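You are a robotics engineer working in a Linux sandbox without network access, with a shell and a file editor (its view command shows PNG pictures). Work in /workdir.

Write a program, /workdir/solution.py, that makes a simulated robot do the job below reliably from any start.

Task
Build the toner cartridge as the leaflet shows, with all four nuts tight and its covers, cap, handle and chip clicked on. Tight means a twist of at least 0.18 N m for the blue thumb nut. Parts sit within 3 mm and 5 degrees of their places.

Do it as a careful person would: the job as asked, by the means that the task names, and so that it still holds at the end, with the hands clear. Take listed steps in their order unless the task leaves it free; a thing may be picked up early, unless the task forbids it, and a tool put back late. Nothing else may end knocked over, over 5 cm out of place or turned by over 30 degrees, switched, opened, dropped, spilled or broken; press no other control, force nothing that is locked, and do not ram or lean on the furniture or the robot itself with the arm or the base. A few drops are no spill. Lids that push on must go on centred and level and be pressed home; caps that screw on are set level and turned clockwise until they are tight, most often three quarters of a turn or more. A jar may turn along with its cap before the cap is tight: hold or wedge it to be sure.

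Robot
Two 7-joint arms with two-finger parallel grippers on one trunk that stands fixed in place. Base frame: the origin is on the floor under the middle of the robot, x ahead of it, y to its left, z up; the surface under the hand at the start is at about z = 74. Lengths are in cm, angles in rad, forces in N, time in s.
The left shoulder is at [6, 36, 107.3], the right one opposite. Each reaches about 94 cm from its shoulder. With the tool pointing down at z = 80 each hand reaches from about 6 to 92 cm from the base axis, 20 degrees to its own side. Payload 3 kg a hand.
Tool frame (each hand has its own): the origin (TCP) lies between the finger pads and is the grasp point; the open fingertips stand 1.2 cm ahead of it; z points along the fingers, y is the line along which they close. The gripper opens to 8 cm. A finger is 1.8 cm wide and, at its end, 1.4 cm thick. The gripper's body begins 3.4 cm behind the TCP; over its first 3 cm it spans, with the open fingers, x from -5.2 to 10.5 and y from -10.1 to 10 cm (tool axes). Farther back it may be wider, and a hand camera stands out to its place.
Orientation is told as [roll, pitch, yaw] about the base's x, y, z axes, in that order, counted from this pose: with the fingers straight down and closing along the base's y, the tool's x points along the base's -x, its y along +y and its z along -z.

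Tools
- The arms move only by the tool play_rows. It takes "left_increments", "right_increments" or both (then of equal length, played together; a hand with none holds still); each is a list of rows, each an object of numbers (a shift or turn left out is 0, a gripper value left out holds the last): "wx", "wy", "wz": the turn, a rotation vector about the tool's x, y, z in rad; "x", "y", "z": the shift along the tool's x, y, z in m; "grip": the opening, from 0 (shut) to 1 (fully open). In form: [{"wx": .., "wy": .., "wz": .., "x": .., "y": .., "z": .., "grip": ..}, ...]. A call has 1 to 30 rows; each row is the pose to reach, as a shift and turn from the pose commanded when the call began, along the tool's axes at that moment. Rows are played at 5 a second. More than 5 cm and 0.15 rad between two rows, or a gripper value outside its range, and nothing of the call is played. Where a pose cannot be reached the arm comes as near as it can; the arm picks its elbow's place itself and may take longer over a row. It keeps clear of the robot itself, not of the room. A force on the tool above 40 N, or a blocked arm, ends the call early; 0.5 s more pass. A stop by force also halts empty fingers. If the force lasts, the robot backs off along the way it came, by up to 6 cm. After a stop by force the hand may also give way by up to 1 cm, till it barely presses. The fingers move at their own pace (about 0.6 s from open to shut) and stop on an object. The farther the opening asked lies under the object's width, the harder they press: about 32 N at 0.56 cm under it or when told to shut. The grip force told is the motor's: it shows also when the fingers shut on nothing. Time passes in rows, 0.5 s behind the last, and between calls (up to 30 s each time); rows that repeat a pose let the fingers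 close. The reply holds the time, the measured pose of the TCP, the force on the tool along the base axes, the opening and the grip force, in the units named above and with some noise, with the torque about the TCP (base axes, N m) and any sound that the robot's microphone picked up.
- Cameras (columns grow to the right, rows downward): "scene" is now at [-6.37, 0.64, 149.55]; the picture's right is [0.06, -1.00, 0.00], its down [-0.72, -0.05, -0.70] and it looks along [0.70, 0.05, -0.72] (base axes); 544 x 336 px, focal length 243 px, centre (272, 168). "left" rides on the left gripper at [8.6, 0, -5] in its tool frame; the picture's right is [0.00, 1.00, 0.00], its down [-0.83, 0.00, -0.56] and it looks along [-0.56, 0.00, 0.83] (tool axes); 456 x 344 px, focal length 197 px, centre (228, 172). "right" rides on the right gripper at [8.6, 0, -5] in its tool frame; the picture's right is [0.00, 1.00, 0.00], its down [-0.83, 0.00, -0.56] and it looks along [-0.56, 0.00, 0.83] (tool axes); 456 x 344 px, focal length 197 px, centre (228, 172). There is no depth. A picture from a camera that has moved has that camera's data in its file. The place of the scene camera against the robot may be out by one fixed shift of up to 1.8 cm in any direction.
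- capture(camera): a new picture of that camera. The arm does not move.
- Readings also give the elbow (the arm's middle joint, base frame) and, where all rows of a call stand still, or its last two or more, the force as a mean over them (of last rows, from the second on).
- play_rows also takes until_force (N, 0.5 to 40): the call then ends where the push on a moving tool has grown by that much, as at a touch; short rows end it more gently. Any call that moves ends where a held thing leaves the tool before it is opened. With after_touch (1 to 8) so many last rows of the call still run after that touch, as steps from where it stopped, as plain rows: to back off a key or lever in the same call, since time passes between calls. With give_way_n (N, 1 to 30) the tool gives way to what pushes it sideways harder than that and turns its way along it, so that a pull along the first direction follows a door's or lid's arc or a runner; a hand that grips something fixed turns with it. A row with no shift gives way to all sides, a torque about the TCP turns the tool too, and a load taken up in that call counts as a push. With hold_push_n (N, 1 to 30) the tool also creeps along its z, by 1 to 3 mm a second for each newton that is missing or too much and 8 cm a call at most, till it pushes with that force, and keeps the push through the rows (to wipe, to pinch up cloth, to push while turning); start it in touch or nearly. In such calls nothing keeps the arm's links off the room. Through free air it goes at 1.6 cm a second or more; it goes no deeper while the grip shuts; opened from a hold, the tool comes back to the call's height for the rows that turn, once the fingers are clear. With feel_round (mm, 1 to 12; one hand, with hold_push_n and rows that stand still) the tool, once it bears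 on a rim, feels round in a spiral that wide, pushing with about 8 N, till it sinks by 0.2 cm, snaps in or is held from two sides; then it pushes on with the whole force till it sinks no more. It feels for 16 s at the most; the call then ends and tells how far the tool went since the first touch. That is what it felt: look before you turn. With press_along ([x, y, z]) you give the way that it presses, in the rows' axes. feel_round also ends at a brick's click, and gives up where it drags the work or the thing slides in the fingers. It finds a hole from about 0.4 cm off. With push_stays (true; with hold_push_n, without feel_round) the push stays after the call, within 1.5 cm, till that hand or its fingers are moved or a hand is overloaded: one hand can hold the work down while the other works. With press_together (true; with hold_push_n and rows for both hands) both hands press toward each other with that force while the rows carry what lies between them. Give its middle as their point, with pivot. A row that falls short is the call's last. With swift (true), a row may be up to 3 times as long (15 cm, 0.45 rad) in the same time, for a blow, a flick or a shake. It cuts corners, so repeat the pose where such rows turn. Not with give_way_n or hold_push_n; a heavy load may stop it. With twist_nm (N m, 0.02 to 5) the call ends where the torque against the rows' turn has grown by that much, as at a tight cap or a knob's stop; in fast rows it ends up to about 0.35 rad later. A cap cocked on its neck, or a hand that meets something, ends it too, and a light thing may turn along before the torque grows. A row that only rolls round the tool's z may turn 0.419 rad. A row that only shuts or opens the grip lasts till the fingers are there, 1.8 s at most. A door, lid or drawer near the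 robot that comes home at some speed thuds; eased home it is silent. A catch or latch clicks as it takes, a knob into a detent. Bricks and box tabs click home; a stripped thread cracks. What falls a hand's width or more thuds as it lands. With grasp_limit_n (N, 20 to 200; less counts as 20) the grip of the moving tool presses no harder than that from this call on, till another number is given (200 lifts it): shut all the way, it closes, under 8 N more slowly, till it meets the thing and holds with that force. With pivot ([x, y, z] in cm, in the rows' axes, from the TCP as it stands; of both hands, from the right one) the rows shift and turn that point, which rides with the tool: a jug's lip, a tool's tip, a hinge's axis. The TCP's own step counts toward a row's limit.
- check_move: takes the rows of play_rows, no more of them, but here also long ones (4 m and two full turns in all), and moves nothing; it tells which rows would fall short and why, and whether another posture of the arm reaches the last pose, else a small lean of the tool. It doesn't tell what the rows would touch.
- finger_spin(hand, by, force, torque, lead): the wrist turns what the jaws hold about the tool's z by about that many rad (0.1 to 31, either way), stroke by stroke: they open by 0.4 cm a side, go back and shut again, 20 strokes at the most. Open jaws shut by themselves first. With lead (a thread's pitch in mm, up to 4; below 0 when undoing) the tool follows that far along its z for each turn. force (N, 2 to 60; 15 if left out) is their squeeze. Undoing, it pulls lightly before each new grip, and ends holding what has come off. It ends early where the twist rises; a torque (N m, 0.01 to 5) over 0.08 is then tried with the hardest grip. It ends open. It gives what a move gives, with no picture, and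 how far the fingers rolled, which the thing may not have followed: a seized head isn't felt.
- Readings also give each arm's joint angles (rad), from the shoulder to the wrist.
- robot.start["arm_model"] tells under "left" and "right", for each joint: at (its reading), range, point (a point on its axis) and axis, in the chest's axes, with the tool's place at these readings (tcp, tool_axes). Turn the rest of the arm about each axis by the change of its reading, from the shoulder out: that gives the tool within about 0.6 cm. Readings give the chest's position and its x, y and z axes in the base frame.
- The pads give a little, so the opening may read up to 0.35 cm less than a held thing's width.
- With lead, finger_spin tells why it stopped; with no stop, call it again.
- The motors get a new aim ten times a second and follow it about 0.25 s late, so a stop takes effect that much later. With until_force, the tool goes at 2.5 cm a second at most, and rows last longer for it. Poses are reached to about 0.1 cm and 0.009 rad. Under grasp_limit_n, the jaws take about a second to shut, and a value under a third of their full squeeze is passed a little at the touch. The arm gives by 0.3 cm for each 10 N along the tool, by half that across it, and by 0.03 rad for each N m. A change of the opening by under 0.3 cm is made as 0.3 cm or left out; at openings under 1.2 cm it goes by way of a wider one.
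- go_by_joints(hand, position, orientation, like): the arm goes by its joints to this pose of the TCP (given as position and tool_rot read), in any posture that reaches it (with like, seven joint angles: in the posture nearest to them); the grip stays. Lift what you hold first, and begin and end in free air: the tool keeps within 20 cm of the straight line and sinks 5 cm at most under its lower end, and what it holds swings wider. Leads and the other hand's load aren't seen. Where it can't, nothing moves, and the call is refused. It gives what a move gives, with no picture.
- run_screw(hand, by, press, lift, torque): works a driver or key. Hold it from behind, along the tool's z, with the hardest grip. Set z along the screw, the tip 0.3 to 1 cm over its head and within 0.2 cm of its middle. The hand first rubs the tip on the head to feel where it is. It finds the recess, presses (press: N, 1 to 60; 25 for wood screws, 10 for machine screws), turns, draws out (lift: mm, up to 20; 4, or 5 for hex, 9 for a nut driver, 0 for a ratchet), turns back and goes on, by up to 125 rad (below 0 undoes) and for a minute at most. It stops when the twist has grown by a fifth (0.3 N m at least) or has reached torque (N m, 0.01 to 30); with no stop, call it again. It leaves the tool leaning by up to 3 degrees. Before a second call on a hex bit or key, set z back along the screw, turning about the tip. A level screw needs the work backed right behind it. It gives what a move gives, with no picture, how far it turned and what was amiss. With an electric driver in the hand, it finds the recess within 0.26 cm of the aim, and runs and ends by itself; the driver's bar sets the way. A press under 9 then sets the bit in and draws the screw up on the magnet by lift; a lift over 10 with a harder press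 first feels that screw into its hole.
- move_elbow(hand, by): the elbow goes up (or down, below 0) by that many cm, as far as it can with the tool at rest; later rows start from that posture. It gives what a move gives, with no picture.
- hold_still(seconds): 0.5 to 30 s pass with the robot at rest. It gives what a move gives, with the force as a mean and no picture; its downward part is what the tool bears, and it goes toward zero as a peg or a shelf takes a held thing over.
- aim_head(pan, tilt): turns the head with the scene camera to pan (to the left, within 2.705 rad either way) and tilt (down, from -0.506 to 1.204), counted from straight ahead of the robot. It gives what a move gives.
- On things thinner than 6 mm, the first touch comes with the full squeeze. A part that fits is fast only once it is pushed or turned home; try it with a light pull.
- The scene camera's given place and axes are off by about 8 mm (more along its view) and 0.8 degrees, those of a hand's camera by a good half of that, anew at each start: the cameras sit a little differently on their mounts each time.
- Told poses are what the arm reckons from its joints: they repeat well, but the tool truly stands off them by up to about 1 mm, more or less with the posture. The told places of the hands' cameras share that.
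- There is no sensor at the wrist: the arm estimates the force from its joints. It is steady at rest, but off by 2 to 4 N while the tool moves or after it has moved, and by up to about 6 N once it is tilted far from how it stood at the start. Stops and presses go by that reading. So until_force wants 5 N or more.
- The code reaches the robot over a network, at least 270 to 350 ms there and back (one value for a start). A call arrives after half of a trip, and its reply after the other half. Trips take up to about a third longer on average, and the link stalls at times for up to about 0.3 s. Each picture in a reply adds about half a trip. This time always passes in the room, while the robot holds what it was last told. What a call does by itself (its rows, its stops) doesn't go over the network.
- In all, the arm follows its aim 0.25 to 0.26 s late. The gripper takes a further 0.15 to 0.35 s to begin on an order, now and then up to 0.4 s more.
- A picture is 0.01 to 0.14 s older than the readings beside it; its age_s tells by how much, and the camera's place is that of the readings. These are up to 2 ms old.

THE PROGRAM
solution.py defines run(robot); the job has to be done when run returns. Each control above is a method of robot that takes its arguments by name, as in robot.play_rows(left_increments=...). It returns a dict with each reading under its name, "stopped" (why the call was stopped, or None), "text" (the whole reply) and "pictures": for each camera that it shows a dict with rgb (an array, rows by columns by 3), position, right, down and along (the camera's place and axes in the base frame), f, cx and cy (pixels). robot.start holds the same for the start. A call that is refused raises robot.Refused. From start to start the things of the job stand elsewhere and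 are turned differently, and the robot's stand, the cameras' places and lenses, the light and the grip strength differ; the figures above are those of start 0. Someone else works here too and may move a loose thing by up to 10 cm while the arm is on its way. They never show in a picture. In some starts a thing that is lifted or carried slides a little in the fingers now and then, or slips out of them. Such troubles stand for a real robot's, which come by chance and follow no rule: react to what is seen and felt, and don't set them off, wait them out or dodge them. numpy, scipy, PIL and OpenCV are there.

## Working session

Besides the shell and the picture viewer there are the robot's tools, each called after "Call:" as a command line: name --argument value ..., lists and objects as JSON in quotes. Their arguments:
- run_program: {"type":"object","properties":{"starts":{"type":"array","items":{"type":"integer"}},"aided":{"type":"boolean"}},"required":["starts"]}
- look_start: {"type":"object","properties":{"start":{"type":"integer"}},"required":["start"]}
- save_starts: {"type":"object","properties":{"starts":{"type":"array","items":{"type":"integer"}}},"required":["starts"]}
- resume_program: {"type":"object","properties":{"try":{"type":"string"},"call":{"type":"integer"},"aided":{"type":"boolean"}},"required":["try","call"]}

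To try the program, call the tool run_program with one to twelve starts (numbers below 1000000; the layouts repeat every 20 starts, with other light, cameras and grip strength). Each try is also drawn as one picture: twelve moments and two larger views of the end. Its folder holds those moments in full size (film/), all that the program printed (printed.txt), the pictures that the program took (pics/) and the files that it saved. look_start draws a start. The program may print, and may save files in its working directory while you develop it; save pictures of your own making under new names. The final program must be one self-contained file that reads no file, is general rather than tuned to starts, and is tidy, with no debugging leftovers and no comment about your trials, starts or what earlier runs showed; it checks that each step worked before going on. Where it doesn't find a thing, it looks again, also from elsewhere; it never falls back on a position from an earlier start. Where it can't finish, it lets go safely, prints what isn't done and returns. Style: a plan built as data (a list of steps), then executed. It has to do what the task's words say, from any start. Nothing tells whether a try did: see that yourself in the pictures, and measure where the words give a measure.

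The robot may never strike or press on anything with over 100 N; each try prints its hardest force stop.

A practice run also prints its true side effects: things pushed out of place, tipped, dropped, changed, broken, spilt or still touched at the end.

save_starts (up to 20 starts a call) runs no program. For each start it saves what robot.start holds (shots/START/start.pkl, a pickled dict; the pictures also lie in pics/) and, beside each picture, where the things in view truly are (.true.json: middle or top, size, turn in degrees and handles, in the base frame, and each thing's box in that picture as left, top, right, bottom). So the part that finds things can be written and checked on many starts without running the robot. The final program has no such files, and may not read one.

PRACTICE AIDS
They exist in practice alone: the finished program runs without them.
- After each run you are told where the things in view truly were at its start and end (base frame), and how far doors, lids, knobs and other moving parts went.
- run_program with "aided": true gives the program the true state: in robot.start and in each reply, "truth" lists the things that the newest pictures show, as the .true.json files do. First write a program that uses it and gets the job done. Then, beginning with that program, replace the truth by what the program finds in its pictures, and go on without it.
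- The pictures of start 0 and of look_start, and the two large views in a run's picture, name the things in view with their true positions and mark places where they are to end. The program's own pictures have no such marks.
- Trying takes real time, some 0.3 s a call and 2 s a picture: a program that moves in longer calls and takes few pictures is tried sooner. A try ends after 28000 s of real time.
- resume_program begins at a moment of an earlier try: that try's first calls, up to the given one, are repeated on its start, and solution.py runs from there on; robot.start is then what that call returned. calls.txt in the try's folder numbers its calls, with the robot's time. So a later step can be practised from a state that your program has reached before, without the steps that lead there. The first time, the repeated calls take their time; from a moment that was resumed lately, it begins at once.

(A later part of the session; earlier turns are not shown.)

```bash
cd /workdir && sed -n 28,64p src/20_shapes.py; cat src/50_arms.py src/60_world.py
```

```text
        for x, y, top, radius in ((STUD_X, 6.2, 5.45, 0.3), (STUD_X, 13.3, 5.9, 0.3),
                                  (PIN_X, 13.3, 4.65, 0.25), (7.3, 9, 4.0, 0.25)):
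            shape.rod((x, side * y, 0), 2, (WALL, top), radius, (), False, "white" if top > 5 else None)
    shape.box((-9.43, -7.84), (7.85, 11.2), (0.06, 1.53)).box((-8.9, -8.56), (8.84, 10.22), (1.53, 2.3), edges=None)
    return shape.label(-7.84, (-8.8, 0.3), (0.75, 3.1), "white")


def roller_shape(paint, radius, core=None):
    """A roller along x; an auger has a core, and flights out to the radius."""
    shape = Shape(paint).rod((0, 0, 0), 0, (-11.78, 11.78), core or radius, () if core else (0, 1))
    for side in (-1, 1):
        shape.rod((0, 0, 0), 0, (side * 11.78, side * 12.5), 0.5, rims=(1,), paint="white")
        shape.rod((0, 0, 0), 0, (side * 12.5, side * 13.88), 0.3, rims=(1,), paint="white")
    return shape


def bar_shape():
    shape = Shape("white", 0.3).box((-7.55, 7.55), (-0.7, 0.7), (0, 0.79))
    for z in (0, 0.79):
        shape.ring((-2.65, 0, z), 2, 0.335).ring((6.74, 0, z), 2, 0.29)
    return shape


def lid_shape():
    shape = Shape("black", 0.4).box((-12.42, 12.42), (-2.57, 2.27), (0.4, 0.8), edges="top")
    shape.box((-12, 12), (-1.9, 1.9), (0, 0.4), edges=None).label((-11.42, -5.4), (-1.6, 1.43), 0.82, "white")
    for side in (-1, 1):
        shape.box((side * 2.8, side * 3.2), (-0.5, 0.5), (0.8, 1.6))
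    return shape.rod((8.8, 0, 0), 2, (0.8, 1.63), 0.9, rims=(1,)).ring((8.8, 0, 1.63), 2, 0.63)


def metering_shape():
    shape = Shape("white", 0.4).box((-12.28, 12.28), (-0.7, 0.7), (0, 0.58))
    shape.box((-11.8, 11.8), (0.7, 2.71), (0, 0.16), edges="top", paint="brown")
    return shape.ring((-6.2, 0, 0.58), 2, 0.335).ring((6.2, 0, 0.58), 2, 0.335)




# ---------------------------------------------------------------- arms

ROW, ROW_UNITS = ("x", "y", "z", "wx", "wy", "wz"), np.repeat((100, 1), 3)


class Trouble(Exception):
    """Something did not go as it should."""


class Arm:
    """One arm: where it is, where it was told to be, what it holds, and its moves."""

    def __init__(self, robot, name, news):
        self.robot, self.name, self.news = robot, name, news
        self.side = 1 if name == "left" else -1
        self.shoulder = np.add(robot.start["chest position"], robot.start["arm_model"][name]["point"][0])
        self.home = tool_at((58, 52 * self.side, 97))
        self.aim = self.tool
        view = robot.start["pictures"][name]
        axes = Rotation.from_matrix(np.stack([view["right"], view["down"], view["along"]], 1)).as_matrix()
        self.mount, self.cast = inverse(self.tool) @ pose(view["position"], axes), None
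        self.held, self.move, self.in_hand = None, None, None
        self.shunned, self.clicks, self.pressing = [], 0, False

    def reading(self, what):
        return self.news[f"{self.name}_{what}"]

    @property
    def tool(self):
        turn = Rotation.from_euler("xyz", self.reading("tool_rot")).as_matrix()
        return pose(self.reading("position"), turn) @ DOWNWARD

    @property
    def opening(self):
        return round(self.reading("opening"), 1)

    def easiest_yaw(self, tools):
        """The yaw in the middle of the wrist's range at the tool's place."""
        offset = tools[..., :3, 3] - self.shoulder
        return np.arctan2(offset[..., 1], offset[..., 0]) - 0.785 * self.side

    def yaw(self, tools):
        middle = self.easiest_yaw(tools)
        yaw = np.arctan2(-tools[..., 1, 0] - tools[..., 0, 1], tools[..., 1, 1] - tools[..., 0, 0])
        return middle + wrap(yaw - middle)

    def spare(self, tools):
        """By how many cm the poses lie within the arm's reach and the wrist's range."""
        pointing = tools[..., :3, 2]
        wrist = tools[..., :3, 3] - 20.7 * pointing - self.shoulder
        along = (wrist * pointing).sum(-1)
        stretch = np.hypot(along, np.linalg.norm(wrist - along[..., None] * pointing, axis=-1) - 8.8)
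        return np.minimum(71.9 - stretch, 20 * (2.65 - np.abs(self.yaw(tools) - self.easiest_yaw(tools))))

    def strain(self, tools, steepest=1.1):
        """How awkward the poses are for this arm; infinite where it can't take them."""
        spare, lean, roll = self.spare(tools), math.pi - slant(tools), np.abs(tools[..., 2, 1])
        cost = (lean + 2 * roll + 0.15 * np.maximum(3 - spare, 0) + 0.05 * np.abs(self.yaw(tools) - self.yaw(self.aim))
                + 0.004 * apart(tools, self.aim)[0] + sum(2 * alike(tools, bad, 1.5, 0.35) for bad in self.shunned))
        return np.where((spare > 0.5) & (lean < steepest) & (roll < 0.4), cost, np.inf)

    def path(self, start, goal, step):
        """Tool poses, a row apart, from one pose to another."""
        a, b = (np.r_[f[:3, 3], self.yaw(f), twist(turn_between(-Z, f[:3, 2]))[3:]] for f in (start, goal))
        turn = abs(b[3] - a[3]) + np.linalg.norm(b[4:] - a[4:])
        count = max(1, math.ceil(max(np.linalg.norm(b[:3] - a[:3]) / step, turn / min(0.14, step / 12))))
        between = (a + (b - a) * (i + 1) / count for i in range(count))
        return [shift(*c[:3]) @ spin(c[4:]) @ spin(Z * c[3]) @ DOWNWARD for c in between]

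    def call(self, control, **arguments):
        """Works one of the robot's controls and takes in the reply."""
        reply = getattr(self.robot, control)(**arguments)
        self.news.update(reply)
        self.clicks += any(sound in str(reply.get("heard")) for sound in ("snap", "click"))
        if self.held:
            self.held.frame = self.tool @ self.in_hand
        return reply

    def rows(self, rows, **options):
        """Plays rows; returns why they were stopped, or None."""
        reply = self.call("play_rows", **{f"{self.name}_increments": rows}, **options)
        if reply["stopped"] or "hold_push_n" in options or any("out of reach" in key for key in reply):
            self.aim = self.tool
        else:
            last = np.array([rows[-1].get(key, 0) for key in ROW])
            self.aim = self.aim @ untwist(last * ROW_UNITS)
        if self.held and self.opening < max(self.move.grip.width - 0.7, 0.1):
            lost, self.held = self.held, None
            lost.frame = shift(z=TABLE + 1 - lost.shape.lowest(lost.frame)) @ lost.frame
            raise Trouble(f"the {lost.name} slipped out of the fingers")
        return reply["stopped"]

    def play(self, frames, opening=None, **options):
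        """Plays the poses as rows; returns why they were stopped, or None."""
        while frames:
            steps = [twist(inverse(self.aim) @ frame) / ROW_UNITS for frame in frames[:30]]
            rows = [dict(zip(ROW, map(float, step)))
                    for step in itertools.takewhile(lambda s: np.linalg.norm(s[3:]) < 2.8, steps)]
            if opening is not None:
                rows[0]["grip"] = min(opening / 8, 1.0)
            stopped = self.rows(rows, **options)
            if stopped or not alike(self.aim, frames[len(rows) - 1], 0.01, 0.001):
                return stopped or "fell short"
            frames = frames[len(rows):]
        return None

    def open(self, opening):
        self.held = None
        self.play([self.aim], opening)

    def shut(self):
        self.play([self.aim], 0.0)

    def feel(self, goal, step, force):
        """Moves slowly to the goal; returns whether something stood in the way."""
        return bool(self.play(self.path(self.aim, goal, step), until_force=force))

    def press(self, force, **options):
        """Presses straight down with this force."""
        self.rows([{}] * 6, hold_push_n=force, press_along=(-self.aim[2, :3]).tolist(), **options)

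    def trim(self):
        """In free air: takes what the tool stands off its aim as lasting."""
        error = twist(inverse(self.aim) @ self.tool)
        self.aim = self.aim @ untwist(error * (0.6 if np.linalg.norm(error[:3]) < 0.2 else 1))

    def go(self, legs, opening=None):
        """Moves through free air, by legs: each a goal and the length of its rows."""
        frames = [self.aim]
        for goal, step in legs:
            frames += [] if alike(frames[-1], goal, 1e-3, 1e-4) else self.path(frames[-1], goal, step)
        stopped = self.play(frames[1:] + [goal], opening)
        self.trim()
        if not alike(self.tool, goal, 1.0, 0.06):
            self.shunned.append(goal)
            raise Trouble(f"the {self.name} arm did not get there ({stopped})")

    def settle(self, goal, step=1.5):
        """Moves through free air to just this pose."""
        for _ in range(2):
            if not alike(self.tool, goal, 0.07, 0.006):
                self.go([(goal, step)])

    def back_off(self, distance=2.5):
        """Draws the hand back along its fingers."""
        goal = self.tool @ shift(z=-distance)
        self.pressing = False
        self.play(self.path(self.aim, goal, 1.0) + [goal])
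        self.trim()


# ---------------------------------------------------------------- what stands where

WORK_AREA = grid(np.arange(42, 96, 0.5), np.arange(-66, 70, 0.5))
STANDING = ("housing", "rack", "mat", "tray")
ANY_LEVEL = (0.3, 1.5, 2.7, 4.0)
CRISP, SEEN, SURE = 0.55, 1.0, 1.35
STANDING_PLAY = np.array([0.4, 0.4, 0.1, 0.003, 0.003, 0.03])


def levelled(frame):
    return flat(*frame[:2, 3], TABLE, heading(frame))


class Obstacles:
    """The table and the things (shape, pose) that a hand or a part has to keep clear of."""

    def __init__(self, things):
        self.broad = [(shape, inverse(frame)) for shape, frame in things if shape.step > 0.6]
        self.points = np.concatenate([np.zeros((0, 3))] + [
            apply(frame, np.r_[shape.lines[:, :3], shape.skin[:0 if shape.step > 0.6 else None, :3]])
            for shape, frame in things])

    def gap(self, shape, frame):
        """The room around a shape at this pose; of more than 2 cm nothing is told."""
        corners = apply(frame, shape.corners)
        low, high = corners.min(0) - 2, corners.max(0) + 2
        near = self.points[self.points[:, 2] > low[2]]
        near = near[((near > low) & (near < high)).all(1)]
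        return min(low[2] + 2 - TABLE, shape.distance(apply(inverse(frame), near)).min(initial=2),
                   *(other.distance(apply(back, corners)).min() for other, back in self.broad))


class World:
    """The robot's two arms, and the things as they were last seen."""

    def __init__(self, robot):
        self.robot, news = robot, dict(robot.start)
        self.arms = self.left, self.right = [Arm(robot, name, news) for name in ("left", "right")]
        self.standing, self.loose, self.mounted = {}, [], {}

    @property
    def housing(self):
        return self.standing["housing"]

    @property
    def bodies(self):
        return list(self.standing.values()) + self.loose

    @property
    def plates(self):
        return [body for body in self.standing.values() if body.shape.paint == "slate"]

    def others(self, *but):
        return [(body.shape, body.frame) for body in self.bodies if body not in but]

    def partner(self, arm):
        return self.right if arm is self.left else self.left

    def hand(self, arm):
        return hand_shape(arm.opening), arm.tool

    def assemble(self):
        """Makes the housing's shape that of all that is mounted so far."""
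        self.housing.shape = housing_shape()
        for seat, height in self.mounted.items():
            self.housing.shape.add(KINDS[seat.name].shape, shift(z=height) @ seat.frame)

    # ---- moving

    def room_for(self, arm, opening=None):
        """A function that tells the room around the arm's hand, and what it holds, at a pose of the tool."""
        obstacles = Obstacles(self.others(arm.held) + [self.hand(self.partner(arm))])
        load = [(hand_shape(max(arm.opening, round(opening or 0, 1))), np.eye(4))]
        load += [(arm.held.shape, arm.in_hand)] if arm.held else []
        return lambda tool: min(obstacles.gap(shape, tool @ frame) for shape, frame in load)

    def travel(self, arm, goal, opening=None):
        """Takes the hand up, across and down to the goal, by the lowest way that keeps clear."""
        if arm.pressing:
            arm.back_off()
        room, pace = self.room_for(arm, opening), 3.5 if arm.held else 4.5
        lowest = min(arm.aim[2, 3], goal[2, 3])
        ways = sorted(itertools.product(np.arange(0, 27, 1.5), (0, 8, 18)), key=sum)
        for rise, back in ways:
            up, over = (shift(z=max(lowest + rise - frame[2, 3], 0)) @ frame for frame in (arm.aim, goal))
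            corners = [up, shift(-back) @ up, shift(-back) @ over, over] if back else [up, over]
            across = (frame for a, b in zip(corners, corners[1:]) for frame in arm.path(a, b, 3))
            if all(room(frame) > 1.3 for frame in itertools.chain((over, up), across)):
                legs = [(up, 2)] + [(corner, pace) for corner in corners[1:]] + [(goal, 2)]
                return arm.go(legs, opening)
        raise Trouble(f"there is no free way for the {arm.name} hand")

    def park(self, arm):
        if not alike(arm.aim, arm.home, 2, 0.1):
            self.travel(arm, arm.home)

    # ---- looking

    def look(self, arm):
        data = arm.call("capture", camera=arm.name)["pictures"][arm.name]
        if arm.cast is None:
            arm.cast = colour_cast(data["rgb"])
        hands = [(hand_shape(arm.opening, False), arm.tool), self.hand(self.partner(arm))]
        return Picture(data, arm.tool @ arm.mount, arm.cast, hands)

    def view(self, arm, target, distance, yaw=0.0, pitch=0.0, aside=0.0):
        """A picture of the target, from as near to the given distance and side as the hand can go."""
        middle = arm.easiest_yaw(pose(target))
        tool = tool_at(target, middle + np.clip(wrap(yaw - middle), -2.4, 2.4), pitch)
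        tool, room = tool @ pose(aside * Y - apply(arm.mount, distance * Z)), self.room_for(arm)
        for _ in range(60):
            if arm.spare(tool) < 1.5:
                tool = pose(unit(arm.shoulder - tool[:3, 3])) @ tool
            elif room(tool) < 1.9:
                tool = shift(-0.5, 0, 1) @ tool
        self.travel(arm, tool)
        return self.look(arm)

    def nearer_arm(self, point):
        return min(self.arms, key=lambda arm: np.linalg.norm(arm.shoulder - point))

    def vacancy(self, body):
        """A function that tells at which poses the body would not lie inside another."""
        solid = [(shape, inverse(frame)) for shape, frame in self.others(body)
                 if (shape.paint == "slate") == (body.shape.paint == "slate")]
        probes = body.shape.middle + np.outer(np.linspace(-0.35, 0.35, 5) * np.ptp(body.shape.corners[:, 0]), X)
        if body.name in STANDING:
            probes[:, 1] = np.array([-0.35, 0.35, 0, -0.35, 0.35]) * np.ptp(body.shape.corners[:, 1])

        def vacant(frames):
            points = apply_each(frames, probes).reshape(-1, 3)
            if body.name in STANDING:
                points[:, 2] = TABLE + 0.2
            inside = np.any([np.zeros(len(points))] + [s.distance(apply(back, points)) < 0.08 for s, back in solid], 0)
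            return inside.reshape(-1, 5).sum(1) < 2
        return vacant

    def spot(self, pictures, body, spots, levels):
        """The likeliest body like this one that the pictures show over the spots, apart from those already known."""
        kind, others, vacant, leeway = KINDS[body.name], self.others(body), self.vacancy(body), self.leeway(body)
        frames = guesses(pictures, kind, body.shape, spots, levels, vacant)
        found = pick_out(pictures, body.shape, frames, leeway, others, vacant, level=True)
        if found and body.name not in STANDING:
            found += pick_out(pictures, body.shape, np.array([b.frame for b in found] * 3), leeway, others, vacant)
        best = likeliest(pictures, kind, found, leeway, others)
        return right_way_round(pictures, kind, best, others) if best and not kind.twin else best

    @staticmethod
    def leeway(body):
        """The steps by which a search shifts and turns a guess."""
        if body.name in STANDING:
            return np.array([1.2, 1.2, 0.3, 1e-4, 1e-4, 0.1])
        return KINDS[body.name].play(0.6, min(0.3, 1.0 / body.shape.radius))

    @staticmethod
    def adopt(body, found, enough=SEEN):
        """Takes over the pose of what was found, if that is convincing."""
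        if found is None or found.merit < enough:
            return False
        body.frame, body.match, body.rating = found.frame, found.match, found.rating
        return True

    def stood(self, pictures, body, frame, reaches=(3, 2, 1.5, 1.5)):
        """A standing body, fitted to the pictures from about this pose."""
        found = Body(body.shape, levelled(frame), STANDING_PLAY)
        fit(pictures, [found], self.others(body), reaches)
        found.rating = rating(pictures, body.shape, found.frame[None])[0]
        return found

    def track(self, picture, body):
        """Corrects a standing body's pose by a close picture; returns whether it still is about where it was."""
        near, wide = (self.stood([picture], body, body.frame, (*first, 3, 2, 1.5, 1.5)) for first in ((), (8, 5)))
        found = wide if wide.match > near.match + 0.02 else near
        return found.match > CRISP and alike(found.frame, body.frame, 0.7, 0.04) and self.adopt(body, found, 0)

    def refind_standing(self, pictures, body):
        frames = improve(pictures, body.shape, np.array([levelled(body.frame)] * 10), self.leeway(body), level=True)
        kept, best = (self.stood(pictures, body, frame, (6, 4, 3, 2, 1.5)) for frame in (body.frame, frames[0]))
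        if max(kept.merit, best.merit) < SURE:
            spots = WORK_AREA[np.linalg.norm(WORK_AREA - body.centre[:2], axis=1) < 14]
            far = self.spot(pictures, body, spots, [KINDS[body.name].level])
            best = best_of([best, far and self.stood(pictures, body, far.frame)])
        found = best if best.merit > kept.merit + 0.03 else kept
        return found.match > CRISP and self.adopt(body, found, 0.8)

    def refind(self, pictures, body):
        """Finds a body again, where it was or some way off; returns whether the pictures show it."""
        if body.name in STANDING:
            return self.refind_standing(pictures, body)
        kind, others, leeway = KINDS[body.name], self.others(body), self.leeway(body)
        kept = judged(pictures, body.shape, body.frame, 0.3 * leeway, others)
        found = [kept] + pick_out(pictures, body.shape, np.array([body.frame] * 10), leeway, others)
        kept, best = (likeliest(pictures, kind, bodies, 0.5 * leeway, others) for bodies in ([kept], found))
        if kind.small or best.merit < SURE:
            spots = WORK_AREA[np.linalg.norm(WORK_AREA - body.centre[:2], axis=1) < (4 if kept.merit > SEEN else 14)]
            levels = ANY_LEVEL if kept.merit < SEEN else [body.shape.lowest(body.frame) - TABLE]
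            best = best_of([best, self.spot(pictures, body, spots, levels)])
        return self.adopt(body, kept if kept.merit + (0.02 if kind.small else 0.1) > best.merit else best)

    def oversee(self, arm):
        """Finds the housing anew, in a picture that shows all of it."""
        picture = self.view(arm, self.housing.centre, 25, 0, 0.3)
        if not self.refind([picture], self.housing):
            self.search(self.housing)

    def search(self, body):
        """Looks for a body all over the table, beginning where it was last seen."""
        places = sorted(grid([56, 74], [-40, -14, 12, 38], [TABLE]), key=lambda p: np.linalg.norm(p - body.centre))
        levels = [KINDS[body.name].level] if body.name in STANDING else ANY_LEVEL
        for place in [np.r_[body.centre[:2], TABLE]] + places:
            arm = self.nearer_arm(place)
            self.park(self.partner(arm))
            pictures = [self.view(arm, place, 27, 0, 0.3, aside) for aside in (-6, 6)]
            spots = WORK_AREA[np.abs(WORK_AREA - place[:2]).max(1) < 22]
            if self.adopt(body, self.spot(pictures, body, spots, levels)):
                return
        raise Trouble(f"the {body.name} is nowhere to be seen")

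    def check_hold(self, picture, arm, in_the_clear=True):
        """Finds how the held part sits in the fingers; it can only have slid or turned between the pads.

        A greater slide is believed only where nothing else is near, and the picture leaves no doubt.
        """
        part, kind, closing = arm.held, KINDS[arm.held.name], np.abs(arm.in_hand[1, :3]) > 0.7
        others, pads = self.others(part), np.c_[grid([-0.6, 0, 0.6], [0], [-0.3, 0.3, 0.9]), np.ones(9)]

        def gripped(frames):
            points = (inverse(frames) @ arm.tool @ pads.T).transpose(0, 2, 1)[..., :3]
            gaps = part.shape.distance(points.reshape(-1, 3)).reshape(len(frames), -1).min(1)
            return gaps < part.shape.distance(apply(inverse(arm.in_hand), pads[:, :3])).min().clip(0) + 0.3

        def play(slide, turn):
            return kind.play(np.where(closing, 0.02, slide), np.where(closing, turn, 0.004))

        best = kept = judged([picture], part.shape, part.frame, play(0.06, 0.015), others)
        for slide in (0.4, 1.2) if in_the_clear else ():
            if best.merit < SURE or slide < 1:
                frames = np.array([part.frame] * 16)
                found = pick_out([picture], part.shape, frames, play(slide, slide / 3), others, gripped)
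                best = best_of([best] + found)
        if not self.adopt(part, best, max(SURE - 0.15, kept.merit + (0.3 if kind.small else 0.15))):
            self.adopt(part, kept, SEEN + 0.15)
        arm.in_hand = inverse(arm.tool) @ part.frame
```

```bash
cd /workdir && cat src/70_planning.py src/80_survey.py
```

```text
# ---------------------------------------------------------------- choosing arm, grip and place

@dataclass(eq=False)
class Seat:
    """Where a part belongs, in the housing's frame, and how it gets there.

    stops: the heights above the seat at which it is lined up on its way down. release: the height
    at which it is let go or pressed. rest: the height at which it then stays. presses: points on
    the part where fingertips may press it home; only parts that click on have them. feels: whether
    it may feel round for its place when it comes down on a rim.
    """
    name: str
    frame: np.ndarray
    stops: tuple
    release: float
    rest: float = 0.0
    presses: tuple = ()
    feels: bool = True


@dataclass(eq=False)
class Station:
    """The poses that a part may have at one end of a move, and what the hand has to mind there.

    facing: how much it matters that the hand's camera is on the robot's side.
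    """
    frames: np.ndarray
    obstacles: Obstacles
    taking: bool = False
    floors: np.ndarray = TABLE
    steepest: float = 1.1
    costs: np.ndarray = 0.0
    facing: float = 0.0


@dataclass(eq=False)
class Move:
    """An arm, a grip, and the part's pose at each station; seated: the last in the housing's frame, if it is a seat."""
    arm: Arm
    grip: Grip
    frames: list
    cost: float
    seated: np.ndarray = None

    def tool(self, station=0):
        return self.frames[station] @ self.grip.frame


def crowding(gap):
    """What it costs to have so little room."""
    return np.where(gap > 0.04, 1.2 * np.clip(1 - gap / 0.5, 0, 1) ** 2 + 0.3 * np.clip(1 - gap / 1.5, 0, 1), np.inf)


def best_move(arm, grips, stations):
    """The cheapest move of one arm. Room is the slowest to reckon, so it is guessed until a choice hangs on it."""
    strains, costs = [], []
    for station in stations:
        tools = station.frames[:, None] @ np.array([grip.frame for grip in grips])
        strain = (arm.strain(tools, station.steepest) + np.reshape(station.costs, (-1, 1))
                  + station.facing * (1 + tools[..., 0, 0]))
        guess = strain + 0.25 + crowding(hand_shape(3.0).lowest(tools) - np.reshape(station.floors, (-1, 1)))
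        usable = np.isfinite(guess).any(0)
        grips = list(itertools.compress(grips, usable))
        strains, costs = ([table[:, usable] for table in tables] for tables in (strains + [strain], costs + [guess]))
        if not grips:
            return None
    totals = np.array([grip.cost for grip in grips]) + sum(cost.min(0) for cost in costs)
    checked, best = set(), None
    for _ in range(2000):
        g = totals.argmin()
        if totals[g] >= (best.cost if best else np.inf):
            break
        grip, rows = grips[g], [cost[:, g].argmin() for cost in costs]
        for end, (station, row) in enumerate(zip(stations, rows)):
            if (end, row, g) not in checked:
                checked.add((end, row, g))
                hand = hand_shape(round(grip.to_take if station.taking else grip.to_leave, 1))
                gap = station.obstacles.gap(hand, station.frames[row] @ grip.frame)
                costs[end][row, g] = strains[end][row, g] + crowding(gap)
        total = grip.cost + sum(cost[row, g] for cost, row in zip(costs, rows))
        if total < (best.cost if best else np.inf):
            best = Move(arm, grip, [station.frames[row] for station, row in zip(stations, rows)], total)
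        totals[g] = grip.cost + sum(cost[:, g].min() for cost in costs)
    return best


def choose(arms, grips, *stations):
    """The cheapest move of any of the arms; None if nothing will do."""
    if not all(len(station.frames) for station in stations):
        return None
    return min(filter(None, (best_move(arm, grips, stations) for arm in arms)), key=lambda m: m.cost, default=None)


def taking(world, part, frame):
    kind = KINDS[part.name]
    obstacles = Obstacles(world.others(part) + [(part.shape, frame)])
    return Station(kind.same_as(frame), obstacles, True, part.shape.lowest(frame) if kind.small else TABLE)


def leaving(world, part, frames, costs=0.0, steepest=1.1, facing=0.0):
    floors = part.shape.lowest(frames) - 0.1 if KINDS[part.name].small else TABLE
    return Station(frames, Obstacles(world.others(part)), False, floors, steepest, costs, facing)


def seating(world, part, seat):
    kind = KINDS[part.name]
    frames = kind.same_as(world.housing.frame @ shift(z=seat.release) @ seat.frame)
    return leaving(world, part, frames, steepest=0.35 if kind.small else 0.65, facing=0.3)


def spots_on(plate, border):
    """Places all over a plate, in its frame."""
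    return grid(*[spaced(border - size, size - border, 2.5) for size in plate.shape.corners.max(0)[:2]], [PLATE])


def small_berths(world, part, upright=True):
    """Poses in which a small part can be set down in order to be taken anew, and what each costs.

    It may be let go a little tilted, and falls upright; or it is laid with its top toward the
    robot, where there is room for the hand to lean that sets it up.
    """
    spots = np.concatenate([apply(plate.frame, spots_on(plate, 2)) for plate in world.plates])
    points = Obstacles(world.others(part)).points
    room = cKDTree(points[points[:, 2] > TABLE + PLATE + 0.45, :2]).query(spots[:, :2])[0] - part.shape.radius
    merit = np.minimum(room, 6) - 0.1 * np.linalg.norm(spots - part.centre, axis=1)
    chosen = []
    for spot in spots[room > 1.5][np.argsort(-merit[room > 1.5])]:
        if len(chosen) < 8 and all(math.dist(spot, other) > 5 for other in chosen):
            chosen.append(spot)
    if upright:
        sways = [(X, 0.13), (X, 0.26), (X, KINDS[part.name].sway), (Y, 0.26)]
        tilts = [UPRIGHT] + [side * angle * axis for axis, angle in sways for side in (-1, 1)]
        turns = [(yaw, tilt, tilt) for yaw in np.arange(12) * math.pi / 6 for tilt in tilts]
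    else:
        turns = [(yaw - side * HALF, X * (side * HALF + tilt), tilt)
                 for yaw in (-0.3, 0, 0.3) for side in (-1, 1) for tilt in np.arange(-4, 5) * math.pi / 24]
    lying = np.array([flat(0, 0, 0.1, yaw) @ KINDS[part.name].lying(rest) for yaw, rest, _ in turns])
    frames = pose(np.reshape(chosen, (-1, 1, 3))) @ lying
    costs = [1.5 * np.linalg.norm(tilt) for *_, tilt in turns] + 0.15 * RANDOM.random(frames.shape[:2])
    return frames.reshape(-1, 4, 4), costs.ravel()


def relief(world, part):
    """A function that tells how high over the table things stand at given points; loose things count as towers."""
    def cells(points):
        return tuple(np.clip((points[..., i] - start) * 4, 0, 599).astype(int) for i, start in enumerate((30, -75)))

    heights = np.zeros((600, 600))
    heights[:cells(np.array([TABLE_EDGE, 0]))[0]] = 50
    for body in world.bodies:
        if body is not part:
            points = apply(body.frame, np.r_[body.shape.skin[:, :3], body.shape.lines[:, :3]])
            np.maximum.at(heights, cells(points), 50 if body in world.loose else points[:, 2] - TABLE)
    heights = ndimage.grey_closing(heights, 5)
    return lambda points: heights[cells(points)]


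def long_berths(world, part):
    """Poses in which a long part lies steady and clear of all else, and what each costs."""
    lying, height_at = KINDS[part.name].lying(UPRIGHT), relief(world, part)
    length, width = apply(lying, part.shape.corners).max(0)[:2]
    sole = grid(spaced(-0.9 * length, 0.9 * length, 0.3), [-0.6 * width, 0.6 * width], [0])
    around = grid(spaced(-length - 1, length + 1, 0.4), spaced(-width - 1, width + 1, 0.4), [0])
    quarters = (sole[:, None, :2] * grid([-1, 1], [-1, 1]) > [0.3 * length, 0]).all(2)
    spots, frames = pose(grid(np.arange(48, 80, 1.3), np.arange(-45, 50, 1.7), [0])), []
    for yaw in np.arange(12) * math.pi / 6:
        places = spots @ spin(Z * yaw)
        levels = height_at(apply_each(places, around)).max(1)
        steady = ((height_at(apply_each(places, sole)) > levels[:, None] - 0.08) @ quarters).all(1)
        places[:, 2, 3] = TABLE + levels + 0.1
        frames.append(places[steady & (levels < END_WALL)] @ lying)
    frames = RANDOM.permutation(np.concatenate(frames))[:2500]
    return frames, 0.01 * apart(frames, part.frame)[0] + 0.2 * np.abs(part.shape.lowest(frames) - TABLE - PLATE)


def berths(world, part):
    return small_berths(world, part) if KINDS[part.name].small else long_berths(world, part)


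def onward(world, kind, frames, home):
    """For each pose of a part, the least that it would cost to bring it from there to its seat."""
    grips, costs = np.array([grip.frame for grip in kind.grips]), np.array([grip.cost for grip in kind.grips])
    return np.min([(arm.strain(frames[:, None] @ grips) + arm.strain(home.frames[:, None] @ grips, home.steepest).min(0)
                    + costs).min(1, initial=np.inf) for arm in world.arms], axis=0)


def route(world, part, seat):
    """The next move of a part: to its seat if one hold will do, else to a berth from which it can go on."""
    kind, home, here = KINDS[part.name], seating(world, part, seat), taking(world, part, part.frame)
    direct = choose(world.arms, kind.grips, here, home)
    if direct:
        direct.seated = inverse(world.housing.frame) @ direct.frames[1]
        return direct
    frames, costs = berths(world, part)
    if not kind.small:
        costs = costs + onward(world, kind, frames, home)
    for _ in range(8):
        move = choose(world.arms, kind.grips, here, leaving(world, part, frames, costs))
        if not move:
            break
        left = flat(*move.frames[1][:3, 3], heading(move.frames[1])) if kind.small else move.frames[1]
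        if choose(world.arms, kind.grips, taking(world, part, shift(z=-0.1) @ left), home):
            return move
        other = ~alike(frames, move.frames[1], 1.5, 4 if kind.small else 1)
        frames, costs = frames[other], costs[other]
    if not kind.small:
        return None
    frames, costs = small_berths(world, part, upright=False)
    return choose(world.arms, kind.grips, here, leaving(world, part, frames, costs + 5 * alike(frames, part.frame, 4, 0.6)))


# ---------------------------------------------------------------- the first look round

LOADS = {"rack": ("drum", "supply", "developer", "charge", "auger"),
         "tray": ("guard", "metering", "lid", "bar", "bar"),
         "mat": ("cap", "handle", "nut", "nut", "nut", "nut", "chip")}


def unplaced(name, near=(68, 0, TABLE)):
    return Body(KINDS[name].shape, pose(near), name=name)


def calibrate(world, arm, pictures, bodies, reaches, marks=None):
    """Finds how a hand's camera really sits, from its views of the bodies and of marks on its own fingers."""
    for body in bodies:
        body.play = 0.2 * world.leeway(body) * np.r_[1, 1, 1, np.abs(body.frame[2, :3]) + 1e-3]
        if body.name in STANDING:
            body.frame, body.play = levelled(body.frame), (1, 1, 0.2 if marks else 1e-4, 1e-4, 1e-4, 0.1)
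    play = np.repeat((0.6, 0.01), 3) if bodies else (0.5, 0.5, 0.5, 1e-4, 1e-4, 0.01)
    arm.mount = arm.mount @ fit(pictures, bodies, world.others(*bodies), reaches, play, marks)


def find_leaflet(world, pictures):
    """The leaflet leans back behind the housing; its foot is where the table turns white."""
    x, y = world.housing.frame[:2, 3]
    xs = x + np.arange(8, 26, 0.2)
    points = grid(xs, y + np.arange(-10, 10, 0.5), [TABLE])
    shown = np.array([p.shows(points, world.others()) for p in pictures])
    white = np.array([p.sample(p.project(points), p.evidence(0.7)[..., PAINTS.index("white")]) for p in pictures])
    counts, whites = (values.sum(0).reshape(len(xs), -1).sum(1) for values in (shown, shown * white))
    foot = xs[np.cumsum(0.2 * counts - whites).argmax()]
    return Body(leaflet_shape(), shift(foot, y, TABLE) @ spin(Y * math.pi / 6), name="leaflet")


def find_part(world, pictures, name, plate):
    """Finds a part on or beside its plate. A roller is likeliest to lie right across the rack."""
    body, kind, found = unplaced(name), KINDS[name], []
    if kind.round_axis == 0:
        frames = plate.frame @ pose(grid([0], np.arange(-12, 12, 0.1), [2.6]))
        frames = frames[world.vacancy(body)(frames)]
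        best = frames[rating(pictures, body.shape, frames).argmax()]
        found = [judged(pictures, body.shape, best, kind.play(0.1, 0.01), world.others())]
    if not world.adopt(body, best_of(found), 0.9):
        offsets = apply(inverse(plate.frame), np.c_[WORK_AREA, np.full(len(WORK_AREA), TABLE)])[:, :2]
        spots = WORK_AREA[(np.abs(offsets) < plate.shape.corners.max(0)[:2] + 5).all(1)]
        if not world.adopt(body, world.spot(pictures, body, spots, [kind.level])):
            return
    world.loose.append(body)


def survey(world):
    """Finds the housing, the plates and the parts on them."""
    left, right = world.arms
    wide = [world.view(right, (68, -16, TABLE), 37, 0, 0.4), world.view(left, (68, 27, TABLE), 37, 0, 0.4)]
    world.standing, world.loose = {}, []
    for name in STANDING:
        body = unplaced(name)
        found = [world.spot([picture], body, WORK_AREA, [KINDS[name].level]) for picture in 3 * wide]
        if not world.adopt(body, best_of(found), 0.8):
            world.search(body)
        world.standing[name] = body
    housing, rack, mat, tray = world.standing.values()
    middle, pads = (housing.centre + mat.centre) / 2, pads_shape(8.0)
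    views = {left: [wide[1], world.view(left, rack.centre, 28, 0.7, 0.4)],
             right: [wide[0], world.view(right, middle, 28, 1.1, 0.4), world.view(right, tray.centre, 28, -0.7, 0.4)]}
    views[left].append(world.view(left, middle, 28, -1.1, 0.4))
    for arm, pictures in views.items():
        calibrate(world, arm, pictures, world.plates, (14, 10, 7, 5, 3))
        calibrate(world, arm, pictures, [], (8, 5, 3, 2), pads)
        world.refind(pictures, housing)
        calibrate(world, arm, pictures, world.bodies, (5, 3, 2, 1.5), pads)
    showing = {"rack": views[left][:2], "tray": views[right][::2], "mat": views[right][:2] + views[left][::2]}
    known, world.standing["leaflet"] = world.bodies, find_leaflet(world, showing["mat"])
    for plate, names in LOADS.items():
        for name in names:
            find_part(world, showing[plate], name, world.standing[plate])
    if sum(apply(inverse(tray.frame), part.centre)[1] for part in world.loose if part.name == "bar") > 0:
        tray.frame = tray.frame @ ABOUT_FACE
    for arm, pictures in views.items():
        calibrate(world, arm, pictures, known + world.loose, (2, 1.5), pads)
```

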